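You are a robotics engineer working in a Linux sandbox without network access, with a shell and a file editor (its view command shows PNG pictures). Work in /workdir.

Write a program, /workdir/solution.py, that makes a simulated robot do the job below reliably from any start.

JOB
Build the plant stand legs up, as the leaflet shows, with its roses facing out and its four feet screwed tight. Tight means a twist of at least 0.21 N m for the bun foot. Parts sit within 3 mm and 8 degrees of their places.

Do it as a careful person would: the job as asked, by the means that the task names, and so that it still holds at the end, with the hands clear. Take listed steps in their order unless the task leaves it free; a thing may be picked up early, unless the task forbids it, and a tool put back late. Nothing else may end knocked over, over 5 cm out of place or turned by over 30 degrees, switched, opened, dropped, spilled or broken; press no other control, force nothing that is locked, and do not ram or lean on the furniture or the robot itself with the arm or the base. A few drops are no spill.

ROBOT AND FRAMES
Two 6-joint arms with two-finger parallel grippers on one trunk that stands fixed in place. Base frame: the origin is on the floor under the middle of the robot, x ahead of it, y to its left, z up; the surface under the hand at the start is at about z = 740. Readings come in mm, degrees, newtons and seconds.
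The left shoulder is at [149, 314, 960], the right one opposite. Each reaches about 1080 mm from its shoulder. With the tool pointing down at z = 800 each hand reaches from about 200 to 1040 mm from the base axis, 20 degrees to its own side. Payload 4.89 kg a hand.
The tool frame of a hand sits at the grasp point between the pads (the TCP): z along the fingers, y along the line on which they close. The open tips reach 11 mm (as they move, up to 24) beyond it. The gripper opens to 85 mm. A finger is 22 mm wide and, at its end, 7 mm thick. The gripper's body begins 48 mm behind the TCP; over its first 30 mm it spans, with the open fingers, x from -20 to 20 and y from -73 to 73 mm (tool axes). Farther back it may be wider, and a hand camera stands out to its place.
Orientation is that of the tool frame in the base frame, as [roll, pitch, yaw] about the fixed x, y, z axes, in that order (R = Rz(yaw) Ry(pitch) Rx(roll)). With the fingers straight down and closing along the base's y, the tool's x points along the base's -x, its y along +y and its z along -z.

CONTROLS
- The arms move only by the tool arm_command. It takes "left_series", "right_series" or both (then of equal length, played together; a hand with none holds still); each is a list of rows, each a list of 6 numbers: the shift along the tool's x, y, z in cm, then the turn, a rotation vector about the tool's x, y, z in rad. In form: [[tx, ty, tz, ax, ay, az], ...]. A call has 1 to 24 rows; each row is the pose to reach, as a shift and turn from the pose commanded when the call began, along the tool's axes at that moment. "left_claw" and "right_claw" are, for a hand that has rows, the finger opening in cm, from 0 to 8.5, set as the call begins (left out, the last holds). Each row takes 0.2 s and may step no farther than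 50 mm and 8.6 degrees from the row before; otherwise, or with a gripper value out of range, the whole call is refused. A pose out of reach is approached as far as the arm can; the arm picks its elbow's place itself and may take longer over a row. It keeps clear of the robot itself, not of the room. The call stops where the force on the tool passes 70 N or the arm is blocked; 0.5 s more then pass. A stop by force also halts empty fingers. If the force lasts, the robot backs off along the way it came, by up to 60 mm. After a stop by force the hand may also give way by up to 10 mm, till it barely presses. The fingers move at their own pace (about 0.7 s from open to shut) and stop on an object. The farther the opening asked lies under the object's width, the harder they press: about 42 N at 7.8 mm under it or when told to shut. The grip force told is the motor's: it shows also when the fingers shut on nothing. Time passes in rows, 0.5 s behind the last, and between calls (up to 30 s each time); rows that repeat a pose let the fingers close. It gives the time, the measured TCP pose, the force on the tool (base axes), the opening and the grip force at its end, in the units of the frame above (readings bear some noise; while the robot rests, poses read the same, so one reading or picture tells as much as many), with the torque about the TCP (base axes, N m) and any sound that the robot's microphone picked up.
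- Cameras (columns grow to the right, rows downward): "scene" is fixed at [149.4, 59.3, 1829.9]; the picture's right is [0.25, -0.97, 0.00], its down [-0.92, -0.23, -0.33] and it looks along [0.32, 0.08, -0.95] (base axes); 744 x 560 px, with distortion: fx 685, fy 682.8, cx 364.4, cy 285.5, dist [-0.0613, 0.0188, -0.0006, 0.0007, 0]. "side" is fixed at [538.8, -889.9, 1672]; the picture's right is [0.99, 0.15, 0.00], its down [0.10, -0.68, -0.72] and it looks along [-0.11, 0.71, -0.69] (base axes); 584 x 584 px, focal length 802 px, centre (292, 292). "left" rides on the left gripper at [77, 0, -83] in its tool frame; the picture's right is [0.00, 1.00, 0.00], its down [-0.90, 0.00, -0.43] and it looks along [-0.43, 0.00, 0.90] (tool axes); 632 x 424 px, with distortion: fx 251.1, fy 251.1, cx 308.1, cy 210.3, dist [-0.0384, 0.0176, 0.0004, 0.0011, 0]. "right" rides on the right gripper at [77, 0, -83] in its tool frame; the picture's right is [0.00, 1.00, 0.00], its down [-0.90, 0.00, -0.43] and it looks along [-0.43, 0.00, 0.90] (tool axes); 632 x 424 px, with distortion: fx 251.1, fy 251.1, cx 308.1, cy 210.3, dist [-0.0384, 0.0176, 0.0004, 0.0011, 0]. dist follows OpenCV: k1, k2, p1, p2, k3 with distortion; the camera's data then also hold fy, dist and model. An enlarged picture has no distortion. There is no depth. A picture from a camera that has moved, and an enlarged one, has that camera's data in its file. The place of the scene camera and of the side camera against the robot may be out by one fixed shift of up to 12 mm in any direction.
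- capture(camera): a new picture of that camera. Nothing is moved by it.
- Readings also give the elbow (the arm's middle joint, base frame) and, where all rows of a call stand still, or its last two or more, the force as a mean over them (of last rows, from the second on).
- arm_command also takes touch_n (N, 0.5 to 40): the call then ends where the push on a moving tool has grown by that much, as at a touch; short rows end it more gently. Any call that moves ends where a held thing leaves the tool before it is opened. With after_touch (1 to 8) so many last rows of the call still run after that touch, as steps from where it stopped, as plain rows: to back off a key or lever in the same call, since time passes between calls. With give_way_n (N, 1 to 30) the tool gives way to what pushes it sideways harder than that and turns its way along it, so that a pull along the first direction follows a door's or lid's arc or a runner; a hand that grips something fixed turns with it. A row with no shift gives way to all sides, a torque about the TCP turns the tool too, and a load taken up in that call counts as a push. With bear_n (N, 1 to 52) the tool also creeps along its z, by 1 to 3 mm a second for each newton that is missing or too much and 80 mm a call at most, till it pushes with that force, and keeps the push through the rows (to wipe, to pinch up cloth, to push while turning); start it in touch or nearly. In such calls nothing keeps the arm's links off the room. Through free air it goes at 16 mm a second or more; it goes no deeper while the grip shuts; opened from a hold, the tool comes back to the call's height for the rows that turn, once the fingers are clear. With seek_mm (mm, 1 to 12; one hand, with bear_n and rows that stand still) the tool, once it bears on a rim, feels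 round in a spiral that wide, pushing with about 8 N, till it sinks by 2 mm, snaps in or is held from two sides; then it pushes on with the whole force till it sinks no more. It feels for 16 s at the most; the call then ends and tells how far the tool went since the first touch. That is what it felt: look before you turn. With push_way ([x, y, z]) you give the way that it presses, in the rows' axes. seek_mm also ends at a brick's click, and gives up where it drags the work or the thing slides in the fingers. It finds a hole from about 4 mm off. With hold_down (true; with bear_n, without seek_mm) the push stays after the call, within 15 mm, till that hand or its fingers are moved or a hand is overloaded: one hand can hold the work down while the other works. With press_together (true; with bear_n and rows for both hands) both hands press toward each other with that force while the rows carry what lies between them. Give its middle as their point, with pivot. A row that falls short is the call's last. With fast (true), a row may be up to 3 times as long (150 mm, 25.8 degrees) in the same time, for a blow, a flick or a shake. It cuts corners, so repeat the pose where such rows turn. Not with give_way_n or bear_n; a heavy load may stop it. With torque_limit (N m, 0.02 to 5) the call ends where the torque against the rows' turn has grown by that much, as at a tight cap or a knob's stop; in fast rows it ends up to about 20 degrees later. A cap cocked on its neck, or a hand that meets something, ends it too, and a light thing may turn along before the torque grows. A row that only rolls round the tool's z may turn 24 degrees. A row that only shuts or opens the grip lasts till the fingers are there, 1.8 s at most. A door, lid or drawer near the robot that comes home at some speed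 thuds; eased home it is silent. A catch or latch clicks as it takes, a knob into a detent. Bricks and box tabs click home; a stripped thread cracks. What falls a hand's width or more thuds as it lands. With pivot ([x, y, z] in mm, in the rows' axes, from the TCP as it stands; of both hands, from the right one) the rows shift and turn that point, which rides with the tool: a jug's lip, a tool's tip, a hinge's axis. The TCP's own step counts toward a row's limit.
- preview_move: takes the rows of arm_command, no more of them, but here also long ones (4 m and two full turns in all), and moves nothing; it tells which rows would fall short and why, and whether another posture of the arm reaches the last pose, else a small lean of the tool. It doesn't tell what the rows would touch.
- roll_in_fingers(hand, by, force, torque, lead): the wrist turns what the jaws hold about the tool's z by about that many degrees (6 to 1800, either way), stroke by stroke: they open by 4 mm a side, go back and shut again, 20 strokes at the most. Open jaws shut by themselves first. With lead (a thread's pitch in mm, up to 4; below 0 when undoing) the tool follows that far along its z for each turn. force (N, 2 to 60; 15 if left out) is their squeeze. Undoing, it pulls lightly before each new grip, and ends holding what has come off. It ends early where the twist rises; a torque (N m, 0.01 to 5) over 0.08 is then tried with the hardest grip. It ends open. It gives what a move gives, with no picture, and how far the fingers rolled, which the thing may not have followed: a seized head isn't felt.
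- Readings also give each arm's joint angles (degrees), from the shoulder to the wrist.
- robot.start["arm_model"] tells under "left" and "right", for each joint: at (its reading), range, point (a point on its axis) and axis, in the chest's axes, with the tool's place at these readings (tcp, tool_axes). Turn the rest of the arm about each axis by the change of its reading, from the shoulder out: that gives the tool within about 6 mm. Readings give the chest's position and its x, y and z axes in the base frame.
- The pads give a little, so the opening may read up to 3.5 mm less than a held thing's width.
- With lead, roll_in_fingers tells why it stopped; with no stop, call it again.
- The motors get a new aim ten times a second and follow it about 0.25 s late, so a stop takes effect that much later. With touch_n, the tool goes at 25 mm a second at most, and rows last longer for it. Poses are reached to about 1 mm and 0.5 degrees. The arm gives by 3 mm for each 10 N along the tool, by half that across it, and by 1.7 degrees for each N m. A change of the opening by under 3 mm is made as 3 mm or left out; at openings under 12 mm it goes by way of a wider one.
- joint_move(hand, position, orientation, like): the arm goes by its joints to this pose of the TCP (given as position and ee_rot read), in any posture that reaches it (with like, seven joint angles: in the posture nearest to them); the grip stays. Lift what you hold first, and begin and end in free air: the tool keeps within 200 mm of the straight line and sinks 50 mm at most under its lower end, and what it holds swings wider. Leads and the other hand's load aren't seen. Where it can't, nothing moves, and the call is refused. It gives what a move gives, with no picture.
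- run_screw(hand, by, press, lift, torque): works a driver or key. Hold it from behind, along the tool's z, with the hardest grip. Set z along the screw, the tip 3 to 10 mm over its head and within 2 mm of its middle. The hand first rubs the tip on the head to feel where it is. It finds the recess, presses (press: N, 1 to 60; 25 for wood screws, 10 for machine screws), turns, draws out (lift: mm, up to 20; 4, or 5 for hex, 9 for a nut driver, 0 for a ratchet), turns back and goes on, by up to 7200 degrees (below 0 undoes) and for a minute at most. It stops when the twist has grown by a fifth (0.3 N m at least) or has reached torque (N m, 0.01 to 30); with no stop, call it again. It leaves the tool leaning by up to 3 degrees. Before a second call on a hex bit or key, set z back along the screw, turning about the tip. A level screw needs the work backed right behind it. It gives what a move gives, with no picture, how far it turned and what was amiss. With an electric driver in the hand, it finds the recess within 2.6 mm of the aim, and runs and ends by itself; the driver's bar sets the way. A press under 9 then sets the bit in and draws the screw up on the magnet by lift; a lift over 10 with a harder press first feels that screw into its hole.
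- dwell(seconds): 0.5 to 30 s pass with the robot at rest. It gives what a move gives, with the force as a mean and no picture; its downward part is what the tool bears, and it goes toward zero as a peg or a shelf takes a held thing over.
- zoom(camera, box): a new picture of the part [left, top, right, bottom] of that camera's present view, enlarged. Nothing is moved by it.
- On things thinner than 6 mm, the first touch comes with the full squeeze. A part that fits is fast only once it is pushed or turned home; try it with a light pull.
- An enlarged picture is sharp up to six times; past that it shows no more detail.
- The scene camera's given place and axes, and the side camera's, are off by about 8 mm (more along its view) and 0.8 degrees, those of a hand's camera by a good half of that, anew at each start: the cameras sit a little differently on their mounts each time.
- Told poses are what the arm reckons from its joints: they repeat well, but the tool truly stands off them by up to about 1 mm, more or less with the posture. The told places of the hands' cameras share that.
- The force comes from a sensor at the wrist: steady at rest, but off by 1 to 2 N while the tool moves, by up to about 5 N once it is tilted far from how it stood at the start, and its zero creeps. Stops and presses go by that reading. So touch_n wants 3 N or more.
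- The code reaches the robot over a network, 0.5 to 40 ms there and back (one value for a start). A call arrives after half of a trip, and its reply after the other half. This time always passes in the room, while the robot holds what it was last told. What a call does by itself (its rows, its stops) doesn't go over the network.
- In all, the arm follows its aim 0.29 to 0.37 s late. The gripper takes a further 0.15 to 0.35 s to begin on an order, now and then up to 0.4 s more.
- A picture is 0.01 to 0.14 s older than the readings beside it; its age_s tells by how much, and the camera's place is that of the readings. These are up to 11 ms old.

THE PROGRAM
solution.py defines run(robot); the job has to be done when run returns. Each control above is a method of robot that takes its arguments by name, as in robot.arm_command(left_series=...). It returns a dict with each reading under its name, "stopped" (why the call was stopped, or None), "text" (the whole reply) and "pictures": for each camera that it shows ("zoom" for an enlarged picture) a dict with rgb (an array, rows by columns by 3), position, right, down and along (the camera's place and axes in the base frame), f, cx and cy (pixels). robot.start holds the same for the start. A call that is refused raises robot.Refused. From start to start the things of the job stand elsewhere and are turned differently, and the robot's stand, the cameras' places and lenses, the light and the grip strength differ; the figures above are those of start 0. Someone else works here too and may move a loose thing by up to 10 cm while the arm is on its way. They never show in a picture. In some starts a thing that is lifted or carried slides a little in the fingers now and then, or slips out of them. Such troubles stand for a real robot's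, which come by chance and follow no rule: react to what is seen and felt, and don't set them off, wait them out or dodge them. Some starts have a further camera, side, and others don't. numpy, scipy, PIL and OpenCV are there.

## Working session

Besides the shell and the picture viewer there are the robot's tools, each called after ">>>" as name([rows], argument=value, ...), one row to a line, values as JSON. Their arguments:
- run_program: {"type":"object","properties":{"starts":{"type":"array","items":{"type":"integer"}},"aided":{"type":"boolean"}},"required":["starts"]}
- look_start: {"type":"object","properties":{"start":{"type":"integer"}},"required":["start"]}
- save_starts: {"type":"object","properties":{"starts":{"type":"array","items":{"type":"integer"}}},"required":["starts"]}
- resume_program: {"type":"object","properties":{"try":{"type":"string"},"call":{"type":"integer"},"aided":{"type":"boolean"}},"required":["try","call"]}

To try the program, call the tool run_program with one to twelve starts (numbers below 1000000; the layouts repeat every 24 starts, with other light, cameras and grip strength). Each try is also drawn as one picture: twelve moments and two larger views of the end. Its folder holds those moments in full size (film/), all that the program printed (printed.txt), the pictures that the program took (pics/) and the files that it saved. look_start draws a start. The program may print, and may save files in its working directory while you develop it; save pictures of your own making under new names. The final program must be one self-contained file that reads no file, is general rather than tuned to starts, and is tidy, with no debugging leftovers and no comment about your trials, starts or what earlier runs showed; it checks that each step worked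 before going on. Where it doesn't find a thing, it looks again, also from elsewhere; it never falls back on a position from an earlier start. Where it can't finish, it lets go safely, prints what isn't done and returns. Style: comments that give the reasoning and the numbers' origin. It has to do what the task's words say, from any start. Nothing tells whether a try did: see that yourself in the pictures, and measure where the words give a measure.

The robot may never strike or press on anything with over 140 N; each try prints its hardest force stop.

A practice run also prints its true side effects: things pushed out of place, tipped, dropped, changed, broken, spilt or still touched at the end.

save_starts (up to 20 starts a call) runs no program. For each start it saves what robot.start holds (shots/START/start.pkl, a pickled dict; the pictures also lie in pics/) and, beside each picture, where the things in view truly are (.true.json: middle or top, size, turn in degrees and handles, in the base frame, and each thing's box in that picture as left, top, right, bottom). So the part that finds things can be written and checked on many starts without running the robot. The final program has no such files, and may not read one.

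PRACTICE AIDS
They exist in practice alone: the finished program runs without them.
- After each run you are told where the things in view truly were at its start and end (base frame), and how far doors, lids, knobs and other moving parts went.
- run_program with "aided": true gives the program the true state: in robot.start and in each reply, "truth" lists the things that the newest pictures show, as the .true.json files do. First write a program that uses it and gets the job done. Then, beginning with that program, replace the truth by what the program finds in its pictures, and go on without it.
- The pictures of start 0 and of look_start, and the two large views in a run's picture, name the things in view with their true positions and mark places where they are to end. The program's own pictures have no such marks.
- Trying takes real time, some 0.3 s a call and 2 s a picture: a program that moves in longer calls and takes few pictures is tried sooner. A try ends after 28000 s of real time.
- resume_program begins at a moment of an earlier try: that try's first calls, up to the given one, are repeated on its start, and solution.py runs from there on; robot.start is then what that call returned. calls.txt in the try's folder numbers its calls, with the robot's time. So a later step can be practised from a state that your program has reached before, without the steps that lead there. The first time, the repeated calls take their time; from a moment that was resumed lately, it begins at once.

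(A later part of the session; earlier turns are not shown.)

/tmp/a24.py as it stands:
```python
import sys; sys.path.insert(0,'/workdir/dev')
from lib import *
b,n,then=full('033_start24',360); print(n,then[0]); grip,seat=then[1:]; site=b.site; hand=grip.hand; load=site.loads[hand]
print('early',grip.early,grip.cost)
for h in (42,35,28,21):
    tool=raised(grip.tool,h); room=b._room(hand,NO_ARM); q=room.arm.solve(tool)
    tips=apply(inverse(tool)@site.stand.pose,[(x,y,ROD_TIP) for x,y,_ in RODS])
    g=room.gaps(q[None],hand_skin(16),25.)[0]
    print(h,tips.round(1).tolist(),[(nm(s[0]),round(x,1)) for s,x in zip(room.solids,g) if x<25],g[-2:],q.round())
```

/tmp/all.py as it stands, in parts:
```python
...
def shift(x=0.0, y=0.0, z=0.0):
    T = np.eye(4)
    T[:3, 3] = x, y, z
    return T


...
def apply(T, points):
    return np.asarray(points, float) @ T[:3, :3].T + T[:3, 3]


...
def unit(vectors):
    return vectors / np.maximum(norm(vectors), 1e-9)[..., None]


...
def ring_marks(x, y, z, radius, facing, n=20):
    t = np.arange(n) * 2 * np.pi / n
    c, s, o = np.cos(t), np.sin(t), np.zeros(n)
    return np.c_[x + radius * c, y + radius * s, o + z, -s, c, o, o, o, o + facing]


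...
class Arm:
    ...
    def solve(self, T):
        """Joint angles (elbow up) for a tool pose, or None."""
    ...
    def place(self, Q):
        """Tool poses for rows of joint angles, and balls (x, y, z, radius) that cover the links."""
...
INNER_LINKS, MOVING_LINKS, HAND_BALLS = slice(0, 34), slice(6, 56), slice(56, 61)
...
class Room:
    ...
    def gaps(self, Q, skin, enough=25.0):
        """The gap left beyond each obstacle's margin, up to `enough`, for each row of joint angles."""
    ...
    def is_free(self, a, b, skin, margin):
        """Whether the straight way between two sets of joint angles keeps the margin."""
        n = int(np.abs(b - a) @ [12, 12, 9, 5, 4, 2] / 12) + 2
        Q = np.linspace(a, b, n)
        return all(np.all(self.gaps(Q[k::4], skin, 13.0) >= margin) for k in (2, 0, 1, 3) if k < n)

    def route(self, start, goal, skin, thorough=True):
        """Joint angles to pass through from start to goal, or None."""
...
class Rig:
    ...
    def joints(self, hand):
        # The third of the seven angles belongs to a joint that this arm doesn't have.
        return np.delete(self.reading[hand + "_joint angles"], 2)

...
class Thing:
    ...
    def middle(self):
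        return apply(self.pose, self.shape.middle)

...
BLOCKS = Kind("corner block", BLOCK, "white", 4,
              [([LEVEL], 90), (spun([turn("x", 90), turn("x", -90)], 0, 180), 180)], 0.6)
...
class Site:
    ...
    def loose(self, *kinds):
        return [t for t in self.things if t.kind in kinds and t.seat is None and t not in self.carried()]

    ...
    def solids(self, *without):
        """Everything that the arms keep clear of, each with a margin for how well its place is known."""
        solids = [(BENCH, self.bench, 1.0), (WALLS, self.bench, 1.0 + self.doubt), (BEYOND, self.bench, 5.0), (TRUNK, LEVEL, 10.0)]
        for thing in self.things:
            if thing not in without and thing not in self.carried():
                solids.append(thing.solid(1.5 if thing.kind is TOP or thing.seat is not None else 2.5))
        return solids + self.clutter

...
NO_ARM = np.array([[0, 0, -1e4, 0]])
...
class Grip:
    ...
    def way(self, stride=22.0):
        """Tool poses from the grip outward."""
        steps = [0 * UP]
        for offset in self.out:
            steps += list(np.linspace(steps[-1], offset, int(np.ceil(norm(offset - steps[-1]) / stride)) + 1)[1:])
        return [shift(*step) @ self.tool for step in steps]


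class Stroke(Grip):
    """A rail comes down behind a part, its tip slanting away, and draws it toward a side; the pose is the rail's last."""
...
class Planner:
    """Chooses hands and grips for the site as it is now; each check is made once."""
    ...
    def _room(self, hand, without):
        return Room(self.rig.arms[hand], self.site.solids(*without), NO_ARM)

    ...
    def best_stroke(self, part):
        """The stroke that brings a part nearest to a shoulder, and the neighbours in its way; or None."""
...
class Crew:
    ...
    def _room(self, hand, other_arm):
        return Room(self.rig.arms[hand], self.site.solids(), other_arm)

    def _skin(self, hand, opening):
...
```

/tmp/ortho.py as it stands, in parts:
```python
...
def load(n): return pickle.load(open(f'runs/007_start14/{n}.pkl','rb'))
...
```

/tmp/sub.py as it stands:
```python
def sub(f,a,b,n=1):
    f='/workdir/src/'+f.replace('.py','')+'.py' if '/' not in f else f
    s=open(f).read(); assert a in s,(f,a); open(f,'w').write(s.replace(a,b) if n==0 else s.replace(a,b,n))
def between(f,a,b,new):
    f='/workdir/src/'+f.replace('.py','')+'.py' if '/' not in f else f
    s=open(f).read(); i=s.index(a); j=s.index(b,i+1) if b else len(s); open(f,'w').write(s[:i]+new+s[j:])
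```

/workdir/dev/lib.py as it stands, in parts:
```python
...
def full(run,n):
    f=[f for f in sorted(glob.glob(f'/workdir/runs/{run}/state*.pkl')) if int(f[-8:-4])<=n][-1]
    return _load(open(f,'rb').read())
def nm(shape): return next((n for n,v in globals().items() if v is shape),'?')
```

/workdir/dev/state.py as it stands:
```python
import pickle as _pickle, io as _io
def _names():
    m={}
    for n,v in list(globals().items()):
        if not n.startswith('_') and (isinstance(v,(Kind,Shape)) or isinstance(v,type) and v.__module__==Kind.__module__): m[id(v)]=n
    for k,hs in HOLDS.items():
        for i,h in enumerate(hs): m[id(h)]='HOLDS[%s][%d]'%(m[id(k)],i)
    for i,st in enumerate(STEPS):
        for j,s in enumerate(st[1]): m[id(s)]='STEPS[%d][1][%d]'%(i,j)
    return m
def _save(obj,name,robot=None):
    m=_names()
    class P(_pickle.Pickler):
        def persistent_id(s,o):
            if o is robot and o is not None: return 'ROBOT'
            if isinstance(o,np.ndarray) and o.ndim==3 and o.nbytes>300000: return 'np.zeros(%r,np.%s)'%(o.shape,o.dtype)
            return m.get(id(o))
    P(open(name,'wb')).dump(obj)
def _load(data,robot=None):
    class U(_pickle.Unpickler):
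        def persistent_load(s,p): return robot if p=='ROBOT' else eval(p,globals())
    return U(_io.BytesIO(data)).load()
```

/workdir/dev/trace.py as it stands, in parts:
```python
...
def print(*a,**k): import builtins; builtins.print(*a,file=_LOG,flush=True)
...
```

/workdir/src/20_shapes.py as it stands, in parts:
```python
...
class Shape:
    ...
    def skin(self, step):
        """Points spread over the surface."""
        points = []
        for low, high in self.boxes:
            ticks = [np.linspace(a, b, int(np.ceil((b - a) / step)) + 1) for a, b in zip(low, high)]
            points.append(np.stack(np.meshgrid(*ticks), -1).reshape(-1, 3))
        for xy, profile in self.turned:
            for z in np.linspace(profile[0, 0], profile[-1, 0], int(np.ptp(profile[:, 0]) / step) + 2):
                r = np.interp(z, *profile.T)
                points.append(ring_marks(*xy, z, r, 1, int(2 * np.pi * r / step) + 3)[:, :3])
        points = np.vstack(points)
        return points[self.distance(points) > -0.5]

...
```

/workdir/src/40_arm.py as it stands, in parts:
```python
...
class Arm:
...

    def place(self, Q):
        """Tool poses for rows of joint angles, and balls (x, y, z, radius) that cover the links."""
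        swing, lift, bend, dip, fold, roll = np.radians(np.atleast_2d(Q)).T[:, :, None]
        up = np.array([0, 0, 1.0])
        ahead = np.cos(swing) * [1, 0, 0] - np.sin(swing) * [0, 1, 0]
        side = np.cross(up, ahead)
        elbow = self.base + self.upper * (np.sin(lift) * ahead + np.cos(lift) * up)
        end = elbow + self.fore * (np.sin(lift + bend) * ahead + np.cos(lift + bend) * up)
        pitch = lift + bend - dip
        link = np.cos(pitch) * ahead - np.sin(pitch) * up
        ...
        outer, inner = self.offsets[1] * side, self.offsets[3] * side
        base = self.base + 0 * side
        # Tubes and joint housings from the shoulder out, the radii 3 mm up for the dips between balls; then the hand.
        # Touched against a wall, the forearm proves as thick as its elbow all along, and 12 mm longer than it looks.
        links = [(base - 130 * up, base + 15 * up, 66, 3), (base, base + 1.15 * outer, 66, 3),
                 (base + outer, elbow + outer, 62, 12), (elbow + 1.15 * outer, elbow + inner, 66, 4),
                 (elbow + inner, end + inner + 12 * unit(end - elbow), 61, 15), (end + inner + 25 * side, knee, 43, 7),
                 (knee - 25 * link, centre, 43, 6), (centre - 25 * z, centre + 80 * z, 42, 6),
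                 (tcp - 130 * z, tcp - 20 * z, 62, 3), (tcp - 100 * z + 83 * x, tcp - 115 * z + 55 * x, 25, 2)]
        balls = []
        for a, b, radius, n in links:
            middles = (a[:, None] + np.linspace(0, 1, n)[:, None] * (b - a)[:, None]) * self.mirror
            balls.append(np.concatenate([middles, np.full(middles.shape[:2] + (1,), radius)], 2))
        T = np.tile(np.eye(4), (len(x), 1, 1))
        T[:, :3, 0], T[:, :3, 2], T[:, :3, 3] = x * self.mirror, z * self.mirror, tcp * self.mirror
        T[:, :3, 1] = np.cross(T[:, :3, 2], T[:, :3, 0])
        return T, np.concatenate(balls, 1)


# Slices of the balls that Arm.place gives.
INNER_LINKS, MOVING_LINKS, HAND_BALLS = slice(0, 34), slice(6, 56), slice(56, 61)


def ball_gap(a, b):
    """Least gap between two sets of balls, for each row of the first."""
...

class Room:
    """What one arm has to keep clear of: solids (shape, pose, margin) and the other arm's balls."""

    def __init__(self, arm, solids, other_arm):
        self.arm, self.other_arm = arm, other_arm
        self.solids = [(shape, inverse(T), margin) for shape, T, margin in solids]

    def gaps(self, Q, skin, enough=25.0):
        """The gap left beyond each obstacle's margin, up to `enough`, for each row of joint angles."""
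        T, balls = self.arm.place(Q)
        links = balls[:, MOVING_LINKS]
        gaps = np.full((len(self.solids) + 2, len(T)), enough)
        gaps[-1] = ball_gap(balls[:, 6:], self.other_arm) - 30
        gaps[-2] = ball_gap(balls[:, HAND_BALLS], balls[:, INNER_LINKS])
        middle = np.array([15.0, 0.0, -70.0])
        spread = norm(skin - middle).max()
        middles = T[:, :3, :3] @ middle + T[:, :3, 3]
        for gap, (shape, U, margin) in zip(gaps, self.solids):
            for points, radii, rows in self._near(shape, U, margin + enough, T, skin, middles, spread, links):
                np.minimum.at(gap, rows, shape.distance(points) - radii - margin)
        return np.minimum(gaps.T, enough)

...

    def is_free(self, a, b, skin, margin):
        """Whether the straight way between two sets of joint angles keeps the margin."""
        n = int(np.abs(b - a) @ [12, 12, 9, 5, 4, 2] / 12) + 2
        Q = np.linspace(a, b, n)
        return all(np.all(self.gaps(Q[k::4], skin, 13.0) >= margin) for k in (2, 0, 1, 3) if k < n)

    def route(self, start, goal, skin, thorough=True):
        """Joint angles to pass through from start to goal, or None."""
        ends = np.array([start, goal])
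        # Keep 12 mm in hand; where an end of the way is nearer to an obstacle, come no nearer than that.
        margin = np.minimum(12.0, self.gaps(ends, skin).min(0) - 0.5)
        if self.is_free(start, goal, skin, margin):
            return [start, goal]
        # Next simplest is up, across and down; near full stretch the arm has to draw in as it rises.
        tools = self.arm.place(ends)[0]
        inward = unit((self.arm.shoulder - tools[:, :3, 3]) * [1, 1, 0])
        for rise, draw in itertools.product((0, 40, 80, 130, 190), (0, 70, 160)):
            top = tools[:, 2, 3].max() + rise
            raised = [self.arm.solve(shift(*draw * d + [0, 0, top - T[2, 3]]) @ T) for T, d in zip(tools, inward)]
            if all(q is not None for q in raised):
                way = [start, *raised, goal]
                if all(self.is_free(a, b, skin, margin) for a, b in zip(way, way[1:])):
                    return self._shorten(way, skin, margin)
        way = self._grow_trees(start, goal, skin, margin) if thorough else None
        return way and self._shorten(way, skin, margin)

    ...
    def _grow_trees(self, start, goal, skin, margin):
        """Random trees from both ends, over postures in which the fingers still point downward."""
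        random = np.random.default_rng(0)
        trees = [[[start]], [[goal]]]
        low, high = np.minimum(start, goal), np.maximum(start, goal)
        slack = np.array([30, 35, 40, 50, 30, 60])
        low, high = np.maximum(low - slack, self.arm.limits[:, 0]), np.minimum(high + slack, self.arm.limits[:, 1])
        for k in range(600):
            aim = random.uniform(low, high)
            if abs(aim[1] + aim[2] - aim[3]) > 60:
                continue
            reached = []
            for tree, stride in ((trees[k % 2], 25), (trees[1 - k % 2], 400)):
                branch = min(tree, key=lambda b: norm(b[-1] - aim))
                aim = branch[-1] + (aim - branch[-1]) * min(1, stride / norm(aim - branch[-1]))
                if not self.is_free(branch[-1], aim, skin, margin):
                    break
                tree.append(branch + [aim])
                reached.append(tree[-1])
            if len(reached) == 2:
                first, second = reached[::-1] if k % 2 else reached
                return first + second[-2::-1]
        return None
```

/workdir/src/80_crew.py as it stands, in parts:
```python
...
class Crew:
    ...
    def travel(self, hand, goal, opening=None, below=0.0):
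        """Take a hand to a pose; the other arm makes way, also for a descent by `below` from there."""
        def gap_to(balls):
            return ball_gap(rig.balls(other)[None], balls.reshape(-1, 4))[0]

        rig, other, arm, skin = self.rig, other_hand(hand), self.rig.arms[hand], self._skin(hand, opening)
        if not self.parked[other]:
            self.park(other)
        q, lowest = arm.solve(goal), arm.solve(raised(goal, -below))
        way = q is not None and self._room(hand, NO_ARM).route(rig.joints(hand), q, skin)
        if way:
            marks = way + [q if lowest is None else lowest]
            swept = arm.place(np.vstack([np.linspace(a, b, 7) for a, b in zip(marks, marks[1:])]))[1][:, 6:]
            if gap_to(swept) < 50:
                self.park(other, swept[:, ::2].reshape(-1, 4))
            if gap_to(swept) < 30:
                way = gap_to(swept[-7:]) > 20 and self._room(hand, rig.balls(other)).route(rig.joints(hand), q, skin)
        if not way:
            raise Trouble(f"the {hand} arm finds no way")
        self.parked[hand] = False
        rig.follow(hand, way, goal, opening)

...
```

```bash
cd /workdir; cat /tmp/sub.py; python3 - <<'E'
import sys; sys.path.insert(0,'/tmp')
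from sub import *
sub('20_shapes','''            for z in np.linspace(profile[0, 0], profile[-1, 0], int(np.ptp(profile[:, 0]) / step) + 2):
                r = np.interp(z, *profile.T)
                points.append(ring_marks(*xy, z, r, 1, int(2 * np.pi * r / step) + 3)[:, :3])
''','''            heights = np.linspace(profile[0, 0], profile[-1, 0], int(np.ptp(profile[:, 0]) / step) + 2)
            ends = [(z, inner) for z, r in profile[[0, -1]] for inner in np.arange(r - step, 0, -step)]
            for z, r in ends + list(zip(heights, np.interp(heights, *profile.T))):
                points.append(ring_marks(*xy, z, r, 1, int(2 * np.pi * r / step) + 3)[:, :3])
''')
E
python3 /tmp/a24.py; cat dev/dry.py; cat dev/dry2.py; cat dev/trace.py; cat dev/build.py
```

```text
def sub(f,a,b,n=1):
    f='/workdir/src/'+f.replace('.py','')+'.py' if '/' not in f else f
    s=open(f).read(); assert a in s,(f,a); open(f,'w').write(s.replace(a,b) if n==0 else s.replace(a,b,n))
def between(f,a,b,new):
    f='/workdir/src/'+f.replace('.py','')+'.py' if '/' not in f else f
    s=open(f).read(); i=s.index(a); j=s.index(b,i+1) if b else len(s); open(f,'w').write(s[:i]+new+s[j:])
355 put_on
early 14.0 6.2314335520568775
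42 [[-102.6, -0.1, -34.5], [27.9, -0.1, -95.4], [27.9, -144.1, -95.4], [-102.6, -144.1, -34.5]] [('STAND', np.float64(3.8))] [25. 25.] [  1.  13. 129. 143.  65. -90.]
35 [[-105.5, -0.1, -40.9], [25.0, -0.1, -101.7], [25.0, -144.1, -101.7], [-105.5, -144.1, -40.9]] [('STAND', np.float64(-2.6)), ('LEG', np.float64(23.0))] [25. 25.] [  1.  14. 130. 144.  65. -90.]
28 [[-108.5, -0.0, -47.2], [22.0, -0.0, -108.1], [22.0, -144.0, -108.1], [-108.5, -144.0, -47.2]] [('STAND', np.float64(-3.9)), ('LEG', np.float64(17.2))] [25. 25.] [  1.  15. 130. 146.  65. -90.]
21 [[-111.5, -0.0, -53.6], [19.0, -0.0, -114.4], [19.0, -144.0, -114.4], [-111.5, -144.0, -53.6]] [('STAND', np.float64(-3.9)), ('LEG', np.float64(12.3))] [25. 25.] [  1.  16. 130. 147.  65. -90.]
"""dry.py [layouts]  plans the whole job offline"""
import sys; sys.path.insert(0,'/workdir/dev'); sys.path.insert(0,'/tmp')
from lib import *
def site_for(s):
    f=f'/workdir/sites/{s}.pkl'
    if not os.path.exists(f):
        runs=[d for p in ('022','021','016') for d in glob.glob(f'/workdir/runs/{p}_start{s}')]
        if runs: b=state(runs[0].split('/')[-1]+'/'); rig,site=b.rig,b.site
        else:
            rig,v,m=load_mosaic(s); b=find_bench(v); st=find_top(m,b)
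            tr=[t for t in truth(s) if t['name']=='stand top'][0]
            y=heading(st.pose[:3,0]); y+=wrap(tr['yaw']-y,90)
            T=shift(*tr['centre'][:2],740)@turn('z',y); rig.mounts['scene']=inverse(m.told)@T@inverse(st.pose)@m.pose; st.pose=T
            b=find_bench(v); b=fit([v],BENCH,b,lying_freedom(3,.3),4,frame=b@shift(300,-400))[0]
            site=Site(b,rig.loads); site.things=[st]; site.doubt=0
            top=site.take_in(m,False); site.clutter=find_clutter(top); site.seen=top.seen
        os.makedirs('/workdir/sites',exist_ok=True)
        pickle.dump(dict(bench=site.bench,seen=site.seen,mounts=rig.mounts,clutter=[(c[0].boxes,c[1],c[2]) for c in site.clutter],things=[(t.kind.name,t.pose,None,t.support) for t in site.things],reading={k:v for k,v in rig.reading.items() if k not in('pictures',)}),open(f,'wb'))
    d=pickle.load(open(f,'rb')); rig=rig_for(s,d['reading']); rig.mounts.update(d['mounts'])
    site=Site(d["bench"],rig.loads); site.doubt=0; site.seen=d['seen']; site.clutter=[(Shape(hidden=b),T,m) for b,T,m in d['clutter']]
    K={k.name:k for k in (TOP,PEGS,RACKS,SHEET)+PARTS}
    site.things=[Thing(K[n],T,sup) for n,T,_,sup in d['things']]
    return rig,site
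def tilt(T): return round(np.degrees(np.arccos(np.clip(-T[2,2],-1,1)))*np.sign(T[2,0]+1e-9))
def dry(rig,site,verbose=False):
    busy='left'; out=[]; t0=time.time(); fails=[]
    for kind,seats,n in STEPS:
        seats=[x for x in seats if not any(t.kind is kind and abs(t.seat[:3,0]@x[:3,0])>.9 and kind is RAILS for t in site.built_in())]
        tries=0
        while n and tries<12:
            tries+=1; t=time.time()
            if not site.loose(kind): out.append('NONE '+kind.name); break
            plan=Planner(rig,site).next_move(site.loose(kind),seats,busy)
            if not plan:
                p=site.loose(kind)[0]; out.append('FAIL %s %s'%(kind.name,apply(inverse(site.bench),p.middle).round()[:2])); fails.append((p,p.pose,[(t,t.pose) for t in site.things]))
                part,seat=p,seats[0]; part.pose=site.stand.pose@seat
            else:
                part,pick,put,seat=plan; busy=pick.hand
                if verbose or part.kind is RAILS and seat is None or seat is None and (pick.hold not in HOLDS[part.kind] or part.kind is not FEET) or pick.cost+pick.hold.cost>9 or time.time()-t>3: out.append("%s%s%s%d(%.0f,%.0f%s)%s"%("T"*(pick.hold not in HOLDS[part.kind])+"*"*(seat is None),part.kind.name.split()[-1][0].upper(),busy[0],tilt(pick.tool),pick.cost,put.cost,'e%d'%put.early if put.early else '', ' %.0fs'%(time.time()-t) if time.time()-t>3 else ''))
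                if isinstance(put,Stroke): out.append('RAKE%s'%np.round(put.style).tolist()); put.part.pose=shift(*put.pull*(1-12/norm(put.pull)))@put.part.pose
                else: part.pose=put.pose
            if seat is not None:
                part.seat=part.place=seat; seats=[x for x in seats if x is not seat]; n-=1
        if n and tries>=12: out.append('LOOP '+kind.name)
    return ' '.join(out)+' T=%.0f'%(time.time()-t0),fails
def one(s):
    rig,site=site_for(s); m={k.name:n for k,n in site.missing().items() if n}
    return f'{s} {m or ""} {dry(rig,site)[0]}'
if __name__=='__main__':
    import multiprocessing as mp
    with mp.Pool(2) as p:
        for l in p.imap(one,[int(a) for a in sys.argv[1:]] or range(24)): print(l,flush=True)
"""dry2.py [layouts]  the real move sequence on a perfect, blind robot"""
import sys; sys.path.insert(0,'/workdir/dev'); sys.path.insert(0,'/tmp')
import dry
G=dry.source.__globals__; globals().update({k:v for k,v in G.items() if not k.startswith('__')}); site_for=dry.site_for
class Sim(Builder):
    def __init__(s,n):
        s.rig,s.site=site_for(n); rig=s.rig; s.out=[]; s.rows=0; s.off=0; s.least=99
        if hasattr(rig,'loads'): s.site.loads=rig.loads
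        eye,arms=rig.lenses['scene'].eye,rig.arms
        s.rests={h:rest_poses(arms[h],arms[other_hand(h)],s.site.bench,eye) for h in HANDS}
        s.parked={h:False for h in HANDS}
        def setq(h,T):
            q=arms[h].solve(T)
            if q is None: s.out.append('UNREACH'); return
            rig.reading[h+'_position']=T[:3,3].copy(); rig.reading[h+'_ee_rot']=Rotation.from_matrix(T[:3,:3]).as_euler('xyz',degrees=True); rig.reading[h+'_joint angles']=np.insert(q,2,0); rig.aim[h]=T
        def play(h,poses,opening=None,**k):
            for T in poses:
                setq(h,T); s.rows+=1; s.least=min(s.least,ball_gap(rig.balls(h)[None],rig.balls(other_hand(h)))[0])
                if h in s.site.loads:
                    p=apply(inverse(s.site.bench),T[:3,3]); s.off+=p[0]<20
                if h in s.site.loads: s.site.loads[h].part.pose=T@s.site.loads[h].seated
            if opening is not None: rig.reading[h+'_opening']=s.site.loads[h].hold.width if h in s.site.loads else opening
        rig.play=play
        for h in HANDS: setq(h,s.rests[h][0][0]); s.parked[h]=True
        s.least=99
    def pick(s,part,grip):
        hand,hold=grip.hand,grip.hold
        s.travel(hand,grip.way()[-1],hold.opening,grip.out[-1][2]); s.go(hand,grip.way()[::-1])
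        s.site.loads[hand]=Load(part,hold,inverse(hold.tool)); s.rig.reading[hand+'_opening']=hold.width; s.go(hand,grip.way()); return True
    def sight_held(s,*a,**k): return True
    def sight_stand(s,*a): pass
    def sight_seat(s,hand,kind,seat): return s.site.stand.pose@seat
    def sight_built(s,*a,**k): return True
    def look(s,*a,**k): return None
    def let_go(s,hand):
        l=s.site.loads.pop(hand); l.part.pose=s.rig.pose(hand)@l.seated; s.rig.reading[hand+'_opening']=l.hold.opening
    def start_on(s,hand,pose,mouth,feel): s.move(hand,raised(s.site.loads[hand].tool_for(pose),mouth)); return True
    def lower(s,hand,pose,early): s.move(hand,raised(s.site.loads[hand].tool_for(pose),early)); s.early.append(early)
    def press_home(s,*a): return True
    def screw(s,hand,pose): s.lower(hand,pose,0); s.let_go(hand)
    def survey(s,*a):
        for h in HANDS: s.park(h)
def one(n):
    t=time.time(); b=Sim(n); b.early=[]; out=b.out; G['print']=lambda *a:out.append(str(a[0]))
    G['Site'].stands_still=lambda *a:True
    pk=Sim.pick; n_p=[0]
    def pick(s,p,g):
        n_p[0]+=1
        if '-v' in sys.argv: out.append('%s%s%d/%.0f'%(p.kind.name.split()[-1][0].upper(),g.hand[0],dry.tilt(g.tool),(g.hold.tool@[0,0,tip_reach(g.hold.width),1])[2]))
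        return pk(s,p,g)
    b.pick=lambda p,g:pick(b,p,g)
    b.build()
    left=[f"{c}x{k.name}" for k,_,c in b.steps_left()]
    o=[]; [o.append(x) for x in out if not o or x!=o[-1] or '-v' in sys.argv]
    return f'{n} picks {n_p[0]} rows {b.rows} off {b.off} gap {b.least:.0f} T={time.time()-t:.0f} {"LEFT "+left[0] if left else ""} | '+('; ' if '-v' not in sys.argv else ' ').join(o)[:400]+(' early '+str([int(e) for e in b.early[:8]]) if '-v' in sys.argv else '')
if __name__=='__main__':
    import multiprocessing as mp
    with mp.Pool(2) as p:
        for l in p.imap(one,[int(a) for a in sys.argv[1:] if a[0]!='-'] or [k for k in range(24) if k not in (9,10,13)]): print(l,flush=True)
import time as _time, traceback as _tb
np.set_printoptions(suppress=True,precision=1,linewidth=200)
_t0=_time.time(); _N=[0]
_LOG=open('log.txt','w')
def print(*a,**k): import builtins; builtins.print(*a,file=_LOG,flush=True)
def _log(*a): print('%4.0f c%d'%(_time.time()-_t0,_N[0]),*a,flush=True)
_call=Rig.call
def _c(self,control,**k):
    _N[0]+=1; r=_call(self,control,**k)
    if r.get('stopped') and 'as much as was asked' not in r['stopped']: _log('STOP',r['stopped'][:200])
    for l in r['text'].split('\n'):
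        if 'leant' in l: _log('NOTE',l[:150])
        if 'sound' in l or 'heard' in l: _log('SOUND',l[:150])
    return r
Rig.call=_c
_quiet=[0,0]
_vi=View.__init__
def _v(self,camera,picture,mounts): _vi(self,camera,picture,mounts); self.raw=picture
View.__init__=_v
_look=Rig.look
def _l(self,*a,**k):
    _N[0]+=1; v=_look(self,*a,**k); v.n=_N[0]; return v
Rig.look=_l
_z=Rig.mosaic
def _zz(self,*a,**k):
    z=Rig._zoom
    def cnt(s,*a): _N[0]+=1; return z(s,*a)
    Rig._zoom=cnt
    try: v=_z(self,*a,**k)
    finally: Rig._zoom=z
    v.n=_N[0]; _keep(v,'mosaic'); return v
Rig.mosaic=_zz
def _keep(v,tag,**k):
    raw={a:b for a,b in v.raw.items() if a!='rgb'}; raw['open']=np.packbits(v.open)
    _pickle.dump(dict(jpg=cv2.imencode('.jpg',v.raw['rgb'],[cv2.IMWRITE_JPEG_QUALITY,97,cv2.IMWRITE_JPEG_SAMPLING_FACTOR,cv2.IMWRITE_JPEG_SAMPLING_FACTOR_444])[1],raw=raw,camera=v.camera,mounts=dict(v.mounts),tool=getattr(v,'tool',None),**k),open('v%04d_%s.pkl'%(getattr(v,'n',0),tag),'wb'))
def _dump(b,*then): _save((b,_N[0],then),'state%04d.pkl'%_N[0],b.rig.robot)
def _wrap(cls,name,before=None,after=None):
    f=getattr(cls,name)
    def g(self,*a,**k):
        x=before(self,*a,**k) if before else None
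        r=f(self,*a,**k)
        if after: after(self,x,r,*a,**k)
        return r
    setattr(cls,name,g)
_ti=Trouble.__init__
Trouble.__init__=lambda s,*a:(_ti(s,*a),_log('TROUBLE',*a))[0]
def _tw(T): t=to_twist(T); return np.r_[t[:3],np.degrees(t[3:])]
def _lean(h): return round(np.degrees(np.arctan2(-h.tool[2,0],-h.tool[2,2])))
_wrap(Crew,'calibrate',before=lambda s:_quiet.__setitem__(0,1),after=lambda s,x,r:_quiet.__setitem__(0,0) or _log('calibrated',*[_tw(m) for c,m in s.rig.mounts.items()],'stand',s.site.stand.pose[:3,3],round(heading(s.site.stand.pose[:3,0]),2)))
_wrap(Crew,'survey',after=lambda s,x,r,*a:_log('survey missing',{k.name:n for k,n in s.site.missing().items() if n},'clutter',len(s.site.clutter),*['%s%s'%(k.name.split()[-1][:3],[int(100*t.support) for t in s.site.loose(k)]) for k in (TOP,SHEET,PEGS,RACKS)+PARTS]))
_wrap(Builder,'advance',before=lambda s,*a:_dump(s))
_wrap(Builder,'recover',before=lambda s,*a:_dump(s,'recover',*a))
_wrap(Builder,'put_on',before=lambda s,*a:_dump(s,'put_on',*a))
_wrap(Builder,'pick',before=lambda s,p,g:_log('PICK',p.kind.name,p.middle.round(),g.hand,'lean',_lean(g.hold),'z %.0f'%(g.hold.tool@[0,0,tip_reach(g.hold.width),1])[2],'cost %.1f'%g.cost))
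_wrap(Builder,'aiming_pose',after=lambda s,x,r,h,seat,hover:_log('   aim',(r-hover)[:3,3]@hover[:3,:3],'open %.1f'%s.rig.opening(h)))
def _ask(s,tops,centre):
    for t in tops: _keep(t.view,'search')
    _pickle.dump(dict(views=[t.view.n for t in tops],centre=centre,truth=_TR[0],bench=s.bench,wanted=[k.name for k in s.wanted()],things=[(t.kind.name,t.pose) for t in s.things]),open('ask%04d.pkl'%_N[0],'wb'))
    _quiet[1]=1; return list(s.things)
def _ask2(s,x,r,tops,centre):
    _quiet[1]=0
    _log('NOTE askew at',centre.round(),len(tops),[(t.kind.name,round(t.support,2),t.middle.round(),round(np.degrees(np.arccos(t.pose[2,2]))),*([(_true(t)['centre']-t.middle).round(),_true(t)['tilt']] if _true(t) else [])) for t in s.things if t not in x])
_wrap(Site,'take_in_askew',before=_ask,after=_ask2)
_wrap(Builder,'set_down',before=lambda s,g:_log('set down at',g.pose[:3,3].round()))
_wrap(Builder,'rake',before=lambda s,g:_log('NOTE rake',g.part.kind.name,g.part.middle.round(),np.round(g.style)))
_wrap(Builder,'way_down',after=lambda s,x,r,g:len(r)>1 and _log('NOTE arc of',len(r)))
_wrap(Builder,'feel_top',after=lambda s,x,r,*a:_log('   proud %.1f'%r))
_wrap(Rig,'bear_down',before=lambda s,h,*a,**k:s.pose(h)[2,3],after=lambda s,x,r,h,f,*a,**k:_log('NOTE bear',f,k,'sank %.1f'%(x-s.pose(h)[2,3]),s.force(h)))
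_TQ=[]
_wrap(Rig,'torque',after=lambda s,x,r,h:_TQ.append(r@s.pose(h)[:3,:3]))
def _so(s,x,r,h,pose,mouth,feel):
    l=s.site.loads[h]; _log('   mouth',r,'%.1f'%((s.rig.pose(h)@l.seated)[2,3]-pose[2,3]-mouth),s.rig.force(h),100*(_TQ[1]-_TQ[0]) if len(_TQ)==2 else ''); _TQ.clear()
_wrap(Builder,'start_on',after=_so)
_wrap(Builder,'lower',after=lambda s,x,r,h,pose,e:_log('   down',e,'%.1f'%((s.rig.pose(h)@s.site.loads[h].seated)[2,3]-pose[2,3]-e),s.rig.force(h)))
_TR=[None]
def _true(p):
    c=[t for t in _TR[0] or () if p.kind.name.split()[-1] in t['name']]
    return min([t for t in c if norm(t['centre']-p.middle)<70],key=lambda t:norm(t['centre']-p.middle),default=None)
def _sh(s,x,r,h,closely=False):
    l=s.site.loads[h]; p=l.part; tool=s.rig.pose(h); t=_true(p); tl=lambda T:round(np.degrees(np.arccos(min(abs(T[2,2]),1))),1)
    mid=lambda T:apply(T,p.shape.middle*[1,1,1])
    _log('   sight',r,'C'*closely,'slip %.1f %.1f'%l.slip(),*(['| true-taken',apply(inverse(tool),t['centre'])-mid(l.taken),'true-est',apply(inverse(tool),t['centre'])-mid(l.seated),'tilt true',t['tilt'],'est',tl(tool@l.seated),'taken',tl(tool@l.taken)] if t else []))
_wrap(Builder,'sight_held',after=_sh)
class _Proxy:
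    def __init__(s,r): s.r=r
    def __getattr__(s,n):
        f=getattr(s.r,n)
        if n not in ('zoom','capture'): return f
        def g(**k): r=f(**k); _TR[0]=r.get('truth'); _TR[0]=_TR[0].get('things') if isinstance(_TR[0],dict) else _TR[0]; return r
        return g
_fit=fit
def _name(shape): return next((n for n,v in globals().items() if v is shape),'?')
def fit(views,shape,T,*a,**k):
    r=_fit(views,shape,T,*a,**k)
    if views[0].camera!='scene':
        name=_name(shape); F=shift(*apply(T,shape.middle))
        if not _quiet[0] and _quiet[-1]==0: _log('   fit',name,'%.2f'%r[1],_tw(inverse(F)@r[0]@inverse(T)@F))
        for v in views*(_quiet[-1]==0): _keep(v,name,T0=T,T=r[0],args=a[:2],others=[(_name(o[0]),o[1],o[2]) for o in (a[2] if len(a)>2 else k.get('others',()))],frame=a[3] if len(a)>3 else k.get('frame'))
    return r
_fh=find_held
def find_held(view,shape,T,others,*a):
    _quiet[1]=1
    try: r=_fh(view,shape,T,others,*a)
    finally: _quiet[1]=0
    pads=view.tool@PADS; _log('   held %.2f'%r[0],_tw(inverse(pads)@r[1]@inverse(T)@pads)[[0,1,2,4]])
    _keep(view,_name(shape)+'.h',truth=_TR[0],T0=T,T=r[1],others=[(_name(o[0]),o[1],o[2]) for o in others])
    return r
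_run=run
def run(robot):
    robot=_Proxy(robot)
    try:
        if _RESUME:
            import base64,zlib
            b,_N[0],then=_load(zlib.decompress(base64.b64decode(_RESUME)),robot)
            if _HOOK: globals().update(b=b,then=then); exec(_HOOK,globals())
            else:
                if then: getattr(b,then[0])(*then[1:])
                b.build(); b.stand_down()
        else: _run(robot)
    except Exception: print(_tb.format_exc()[-1500:])
    _log('end cpu %.0f'%_time.process_time())
"""build.py            tidy file
build.py t [hook.py]         with trace; the hook runs at import
build.py t RUN N [hook.py]   resume from state N of that run"""
import sys,glob,os,base64,zlib
files=sorted(glob.glob('/workdir/src/*.py'))
s=''.join(open(f).read() for f in files)
a=sys.argv[1:]
if a:
    st=hook=extra=''
    if len(a)==2: extra=open(a[1]).read()
    if len(a)>2:
        f=glob.glob(f'/workdir/runs/{a[1]}*/state{int(a[2]):04d}.pkl')[0]; print(f)
        st=base64.b64encode(zlib.compress(open(f,'rb').read())).decode()
    if len(a)>3: hook=open(a[3]).read()
    s+='\n\n'+open('/workdir/dev/state.py').read()+open('/workdir/dev/trace.py').read()+f'_RESUME={st!r}\n_HOOK={hook!r}\n'+extra
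open('/workdir/solution.py','w').write(s); compile(s,'solution.py','exec'); print(len(s.splitlines()),'lines')
```

```bash
cd /workdir; N=25 python3 dev/brief.py 033 33 | cut -c1-220 | head -50
```

```text
== 033_start33
  > c27 cross rail [ 455. -724. 746.] right lean -180 z 10 cost 0.0
    c35 set down at [ 530. -834. 752.]
  > c44 cross rail [ 530. -834. 746.] right lean 135 z 2 cost 8.3
    c53 NOTE rake corner block [1126. -370. 761.] [-197. 10. 110.]
    c53 TROUBLE the right arm finds no way
    c53 set down at [ 530. -834. 752.]
  > c73 cross rail [ 530. -834. 746.] right lean 135 z 2 cost 13.3
    c82 NOTE rake corner block [1126. -370. 761.] [-197. 10. 110.]
    c82 TROUBLE the right arm finds no way
    c82 set down at [ 530. -834. 752.]
  > c102 cross rail [ 530. -834. 746.] right lean 135 z 2 cost 18.3
    c111 NOTE rake corner block [1126. -370. 761.] [-197. 10. 110.]
    c111 TROUBLE the right arm finds no way
    c111 set down at [ 530. -834. 752.]
  > c131 cross rail [ 530. -834. 746.] right lean 135 z 2 cost 23.3
    c140 NOTE rake corner block [1126. -370. 761.] [-197. 10. 110.]
    c140 TROUBLE the right arm finds no way
    c140 set down at [ 530. -834. 752.]
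  > c160 cross rail [ 530. -834. 746.] right lean 135 z 2 cost 28.3
    c169 NOTE rake corner block [1126. -370. 761.] [-197. 10. 110.]
    c169 TROUBLE the right arm finds no way
    c169 set down at [ 530. -834. 752.]
  > c189 cross rail [ 530. -834. 746.] right lean 135 z 2 cost 33.3
    c198 NOTE rake corner block [1126. -370. 761.] [-197. 10. 110.]
    c198 TROUBLE the right arm finds no way
    c198 set down at [ 530. -834. 752.]
  > c218 cross rail [ 530. -834. 746.] right lean 135 z 2 cost 38.3
    c227 NOTE rake corner block [1126. -370. 761.] [-197. 10. 110.]
    c227 TROUBLE the right arm finds no way
    c227 set down at [ 530. -834. 752.]
  > c247 cross rail [ 530. -834. 746.] right lean 135 z 2 cost 43.3
    c256 NOTE rake corner block [1126. -370. 761.] [-197. 10. 110.]
    c256 TROUBLE the right arm finds no way
    c256 set down at [ 530. -834. 752.]
```

```bash
cd /workdir; ls runs/033_start33/state* | head -5; cat > /tmp/a33.py <<'E'
import sys; sys.path.insert(0,'/workdir/dev')
from lib import *
b,n,then=full('033_start33',53); print(n,then); site=b.site; rig=b.rig
hand='right'; load=site.loads[hand]
part=[t for t in site.loose(BLOCKS) if t.middle[0]>1100][0]
st=Stroke(hand,load.hold,part,site.bench,-197.,10,110)
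P=Planner(rig,site); s2=P.best_stroke(part); print(s2 and s2[0].style, s2 and s2[0].hand)
st=Stroke(hand,load.hold,part,site.bench,*s2[0].style)
goal=st.way()[-1]; arm=rig.arms[hand]; q=arm.solve(goal); print('q',q,'from',rig.joints(hand), 'pitch', q[1]+q[2]-q[3])
skin=b._skin(hand,None); room=b._room(hand,NO_ARM)
g=room.gaps(np.array([rig.joints(hand),q]),skin)
for k,s in enumerate(room.solids):
    if g[:,k].min()<25: print(nm(s[0]),g[:,k])
print(g[:,-2:])
t=time.time(); w=room.route(rig.joints(hand),q,skin); print(w,time.time()-t)
print('goal',goal)
print('other',rig.joints('left'))
E
python3 /tmp/a33.py
```

```text
runs/033_start33/state0027.pkl
runs/033_start33/state0044.pkl
runs/033_start33/state0053.pkl
runs/033_start33/state0073.pkl
runs/033_start33/state0082.pkl
53 ('recover', [Trouble('the right arm finds no way')])
(np.float64(-197.29695813541187), 10, 110) right
q [ -1.43  76.31  12.3  142.56 102.95   9.26] from [-60.7  31.6 143.4 218.3  79.1 168.9] pitch -53.9469000248028
WALLS [25.  20.4]
BLOCK [25.   24.41]
[[25. 25.]
 [25. 25.]]
None 6.040702819824219
goal [[  -0.55    0.3     0.78 1116.05]
 [   0.17    0.95   -0.24 -366.36]
 [  -0.82    0.     -0.57 1012.02]
 [   0.      0.      0.      1.  ]]
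other [ 30.    2.3  98.5 100.9  89.9 -14.9]
```

```bash
cd /workdir; cat >> /tmp/a33.py <<'E'
Q=np.linspace(rig.joints(hand),q,25); g=room.gaps(Q,skin)
T=arm.place(Q)[0]
for r,t in zip(g,T):
    k=r.argmin(); print(t[:3,3].round(), round(r[k],1), nm(room.solids[k][0]) if k<len(room.solids) else k-len(r))
ends=np.array([rig.joints(hand),q]); tools=arm.place(ends)[0]
inward = unit((arm.shoulder - tools[:, :3, 3]) * [1, 1, 0])
for rise, draw in itertools.product((0, 40, 80, 130, 190), (0, 70, 160)):
    top = tools[:, 2, 3].max() + rise
    r = [arm.solve(shift(*draw * d + [0, 0, top - T[2, 3]]) @ T) for T, d in zip(tools, inward)]
    print(rise,draw,[x is not None for x in r])
print(arm.limits)
E
python3 /tmp/a33.py | tail -48; cat src/60_bench*
```

```text
 [   0.      0.      0.      1.  ]]
other [ 30.    2.3  98.5 100.9  89.9 -14.9]
[ 458. -762.  827.] 25.0 BENCH
[ 488. -778.  824.] 25.0 BENCH
[ 521. -792.  822.] 25.0 BENCH
[ 555. -803.  821.] 22.1 WALLS
[ 590. -812.  821.] -2.5 WALLS
[ 626. -817.  823.] -23.8 WALLS
[ 663. -820.  826.] -41.8 WALLS
[ 701. -819.  830.] -56.4 WALLS
[ 738. -815.  834.] -67.8 WALLS
[ 776. -807.  840.] -75.8 WALLS
[ 813. -796.  847.] -80.8 WALLS
[ 849. -782.  855.] -87.3 EASEL
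[ 884. -765.  864.] -87.5 EASEL
[ 917. -744.  873.] -87.5 EASEL
[ 949. -721.  884.] -87.5 EASEL
[ 979. -694.  895.] -87.4 EASEL
[1006. -665.  906.] -86.2 EASEL
[1031. -634.  918.] -82.1 EASEL
[1053. -600.  931.] -71.8 EASEL
[1072. -564.  944.] -46.3 EASEL
[1087. -527.  957.] -20.0 EASEL
[1100. -488.  971.] 4.5 EASEL
[1109. -448.  985.] 25.0 BENCH
[1114. -408.  998.] 25.0 BENCH
[1116. -366. 1012.] 20.4 WALLS
0 0 [True, True]
0 70 [True, True]
0 160 [True, True]
40 0 [True, False]
40 70 [True, True]
40 160 [True, True]
80 0 [True, False]
80 70 [True, True]
80 160 [True, True]
130 0 [True, False]
130 70 [True, True]
130 160 [True, True]
190 0 [True, False]
190 70 [True, True]
190 160 [True, True]
[[-164.  164.]
 [ -89.  106.]
 [  10.  158.]
 [ -60.  267.]
 [  20.  160.]
 [-169.  169.]]


# ---------------------------------------------------------------- the bench
# Its frame lies at the top's front left corner, x toward the back wall; the top stretches along -y.

TABLE_HEIGHT, BENCH_DEPTH = 740.0, 600.0
KIT_WIDTH = 1000.0      # the stretch of the bench, from its left end, on which parts are looked for
BACK_ROW = 375.0        # leaflets stand behind this line
BENCH = Shape(boxes=[box(0, BENCH_DEPTH, -1600, 0, -30, 0)], step=12, bevel=1.0)
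# The left wall stands 3 to 6 mm off the top.
WALLS = Shape(hidden=[box(BENCH_DEPTH, 900, -2500, 300, -800, 1500), box(-1500, 900, 2, 300, -800, 1500)])
# Until the things on the bench are known, all of it counts as filled to the rods' or a leaflet's height.
UNKNOWN = Shape(hidden=[box(0, BENCH_DEPTH, -1600, 0, 0, ROD_TIP), box(BACK_ROW, BENCH_DEPTH, -1600, 0, 0, 265)])
BEYOND = Shape(hidden=[box(0, BENCH_DEPTH, -1600, -KIT_WIDTH, 0, 120), box(BACK_ROW, BENCH_DEPTH, -1600, -KIT_WIDTH, 0, 265)])


def grid(xs, ys, z=0.0):
    return np.stack(np.broadcast_arrays(xs[:, None], ys[None, :], z), -1)


def kit_area(bench, step=25.0, z=0.0):
    return apply(bench, grid(np.arange(0, BENCH_DEPTH + 1, step), np.arange(-KIT_WIDTH, 1, step), z).reshape(-1, 3))


def ramp(values, low, high):
    return np.clip((values - low) / (high - low), 0, 1)


def tones(rgb):
    """Shade, warmth and greenness as logarithms, in which a change of the light is a mere offset."""
    return np.log(rgb + 8) @ np.array([[1 / 3, 1, -0.5], [1 / 3, 0, 1], [1 / 3, -1, -0.5]], np.float32)


def behind(eye, points, balls):
    """Which points a set of balls hides from the eye; there may be several sets."""
    offset = (balls[..., :3] - eye).astype(np.float32)
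    along = offset @ unit(points - eye).astype(np.float32).T
    return np.any(along ** 2 > np.sum(offset ** 2, -1, keepdims=True) - balls[..., 3:] ** 2, -2)


def find_bench(view):
    """Where the top's own colour ends along three sides, with brighter, warmer walls at the left and behind."""
    rows, columns = view.rgb.shape[:2]
    middle = tones(view.rgb[rows // 4:-rows // 4, columns // 4:-columns // 4]).reshape(-1, 3)
    middle = middle[middle[:, 0] < np.median(middle[:, 0])]
    top = np.median(middle[middle[:, 1] < np.median(middle[:, 1])], 0)

    def search(frames, xs, ys, strictness):
        step = xs[1] - xs[0]
        depth, length, best = round(BENCH_DEPTH / step), int(900 / step), []
        for frame in frames:
            points = apply(frame, grid(xs, ys))
            tone, seen = tones(view.colours(points)) - top, view.clear(points)
            like_top = cv2.blur(np.float32(norm(tone * [1.2, 12, 12]) < 1), (3, 3)) * seen
            along_x, along_y = (np.roll(tone, -1, k) - np.roll(tone, 1, k) for k in (0, 1))
            end = np.clip(along_y @ [2.5, 4, 0] - 0.15, 0, 1) * np.roll(like_top, 2, 1)
            back = np.clip(along_x @ [2.5, 4, 0] - 0.15, 0, 1) * np.roll(like_top, 2, 0)
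            front = np.clip(5 * np.abs(along_x[..., 0]) - 0.3, 0, 1) * np.roll(like_top, -2, 0)
            # The leaflet's edges are long bright steps too, but more of the top lies beyond them.
            beyond = strictness * cv2.blur(like_top, (5, 5))
            end, back = end - np.roll(beyond, -6, 1), back - np.roll(beyond, -6, 0)
            end, back, front = np.cumsum(end * seen, 0), np.cumsum(back * seen, 1), np.cumsum(front * seen, 1)
            back, front = (sums[:, length:] - sums[:, :-length] for sums in (back, front))
            merit = (end[depth:] - end[:-depth])[:, length:] + back[depth:] + 0.7 * front[:-depth]
            i, j = np.unravel_index(merit.argmax(), merit.shape)
            best.append((merit[i, j], frame @ shift(xs[i], ys[j + length])))
        return max(best, key=lambda b: b[0])[1]

    rough = search([shift(z=TABLE_HEIGHT) @ turn("z", a) for a in range(-70, 71, 2)],
                   np.arange(-100, 1500, 10.0), np.arange(-900, 1300, 10.0), 1.5)
    return search([rough @ turn("z", a) for a in np.arange(-2, 2.1, 0.25)],
                  np.arange(-30, 630, 3.0), np.arange(-930, 30, 3.0), 0.0)


def rest_poses(arm, other, bench, eye):
    """Tool poses and joint angles for an idle arm, best first: out of the scene camera's and the other arm's way."""
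    def reachable(which, points):
        poses = [hand_pose(p, heading(which.shoulder - p)) for p in points]
        return [(T, q) for T in poses for q in [which.solve(T)] if q is not None]

    base = shift(*arm.shoulder[:2])
    found = reachable(arm, [apply(base @ turn("z", bearing), [radius, 0, z]) for bearing, radius, z in
                            itertools.product(range(-120, 121, 15), (260, 330, 420, 520), (1000, 1070, 1150, 1280))])
    balls = arm.place([q for _, q in found])[1]
    hidden = behind(eye, np.vstack([kit_area(bench, 50), kit_area(bench, 100, 100)]), balls).mean(1)
    work = kit_area(bench, 130, 150)
    work = reachable(other, work[apply(inverse(bench), work)[:, 0] < BACK_ROW + 30])
    crowding = np.zeros(len(found))
    for _, q in work:
        crowding += ramp(-ball_gap(balls[:, 6::2], other.place(q)[1][0, 6::2]), -110, -40) / len(work)
    toward = norm(np.array([T[:2, 3] for T, _ in found]) - apply(bench, [200, -450, 0])[:2])
    return [found[k] for k in np.argsort(3000 * hidden + 600 * crowding + 0.1 * toward)]
```

```bash
cd /workdir; python3 - <<'E'
import sys; sys.path.insert(0,'/tmp')
from sub import *
between('40_arm','    def is_free(self','    def route(','''    def is_free(self, a, b, skin, margin):
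        """Whether the straight way between two sets of joint angles keeps the margin."""
        Q = waypoints(a, b)
        return all(np.all(self.gaps(Q[k::4], skin, 13.0) >= margin) for k in (2, 0, 1, 3) if k < len(Q))

    def _advance(self, a, b, skin, margin):
        """The joint angles to which that way keeps the margin, with some steps to spare; None if it hardly begins."""
        Q = waypoints(a, b)
        for first in range(0, len(Q), 12):
            free = np.all(self.gaps(Q[first:first + 12], skin, 13.0) >= margin, 1)
            if not free.all():
                last = first + free.argmin() - 3
                return Q[last] if last > 1 else None
        return b

''')
sub('40_arm','''class Room:''','''def waypoints(a, b):
    """Joint angles from a to b, so close that nothing on the arm moves over 12 mm from one to the next."""
    return np.linspace(a, b, int(np.abs(b - a) @ LEVERS / 12) + 2)


class Room:''')
sub('40_arm','''INNER_LINKS, MOVING_LINKS, HAND_BALLS = slice(0, 34), slice(6, 56), slice(56, 61)
''','''INNER_LINKS, MOVING_LINKS, HAND_BALLS = slice(0, 34), slice(6, 56), slice(56, 61)
# About how many mm the hand moves for one degree of each joint.
LEVERS = np.array([12, 12, 9, 5, 4, 2])
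''')
between('40_arm','        for k in range(600):','        return None\n' if False else None,'''        for k in range(1500):
            aim = random.uniform(low, high)
            aim[3] = np.clip(aim[1] + aim[2] - random.uniform(-60, 60), *self.arm.limits[3])
            reached = []
            for tree in trees[k % 2], trees[1 - k % 2]:
                branch = tree[np.argmin(np.abs(np.array([b[-1] for b in tree]) - aim) @ LEVERS)]
                aim = self._advance(branch[-1], aim, skin, margin)
                if aim is None:
                    break
                tree.append(branch + [aim])
                reached.append(tree[-1])
            if len(reached) == 2 and reached[0][-1] is aim:
                first, second = reached[::-1] if k % 2 else reached
                return first + second[-2::-1]
        return None
''')
E
python3 /tmp/a33.py | sed -n 7,16p
```

```text
 [25. 25.]]
[array([-60.7,  31.6, 143.4, 218.3,  79.1, 168.9]), array([-63.18,   6.9 , 150.7 , 205.57,  80.55,  65.01]), array([-11.95,   5.87,  96.12, 146.33, 115.8 ,  78.59]), array([ -1.43,  76.31,  12.3 , 142.56, 102.95,   9.26])] 13.591006994247437
goal [[  -0.55    0.3     0.78 1116.05]
 [   0.17    0.95   -0.24 -366.36]
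 [  -0.82    0.     -0.57 1012.02]
 [   0.      0.      0.      1.  ]]
other [ 30.    2.3  98.5 100.9  89.9 -14.9]
[ 458. -762.  827.] 25.0 BENCH
[ 488. -778.  824.] 25.0 BENCH
[ 521. -792.  822.] 25.0 BENCH
```

```bash
cd /workdir; python3 - <<'E'
import sys; sys.path.insert(0,'/tmp')
from sub import *
sub('40_arm','''    def place(self, Q):
        """Tool poses for rows of joint angles, and balls (x, y, z, radius) that cover the links."""''','''    def place(self, Q, skin=np.zeros((1, 3))):
        """Tool poses for rows of joint angles, and balls (x, y, z, radius) that cover the links and a skin's far ends."""''')
sub('40_arm','''(tcp - 100 * z + 83 * x, tcp - 115 * z + 55 * x, 25, 2)]
''','''(tcp - 100 * z + 83 * x, tcp - 115 * z + 55 * x, 25, 2)]
        # The right hand's y axis is not the mirror image of the left one's.
        y = np.cross(z, x) * self.mirror[1]
        links += [(end, end, 5, 1) for a, b, c in skin[[skin[:, 0].argmin(), skin[:, 0].argmax(), skin[:, 2].argmax()]]
                  for end in [tcp + a * x + b * y + c * z]]
''')
sub('40_arm','slice(6, 56), slice(56, 61)','slice(6, 56), slice(56, None)')
sub('40_arm','''        T, balls = self.arm.place(Q)
        links''','''        T, balls = self.arm.place(Q, skin)
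        links''')
sub('40_arm','random = np.random.default_rng(0)','random = np.random.default_rng(int(100 * np.abs(start).sum()))')
sub('80_crew','for a, b in zip(marks, marks[1:])]))[1][:, 6:]','for a, b in zip(marks, marks[1:])]), skin)[1][:, 6:]')
E
cat > /tmp/a33b.py <<'E'
exec(open('/tmp/a33.py').read().split("t=time.time(); w=")[0])
T,B=arm.place(q,skin); print(B[0,-3:], apply(T[0],skin[skin[:,2].argmax()]))
cnt=[0]; adv=Room._advance
def a(s,*x): cnt[0]+=1; return adv(s,*x)
Room._advance=a
for k in range(8):
    cnt[0]=0; t=time.time(); w=room.route(rig.joints(hand)+.01*k,q,skin); print(w and len(w),cnt[0],round(time.time()-t,1))
E
python3 /tmp/a33b.py | tail -12
```

```text
 [25. 25.]]
[[1043.37 -362.58 1130.98    5.  ]
 [1167.97 -371.88  800.69    5.  ]
 [1193.42 -379.74  805.11    5.  ]] [1193.42 -379.74  805.11]
5 166 8.0
5 169 8.6
7 627 18.8
6 254 10.4
4 554 15.5
6 1031 28.4
6 115 7.4
6 226 9.6
```

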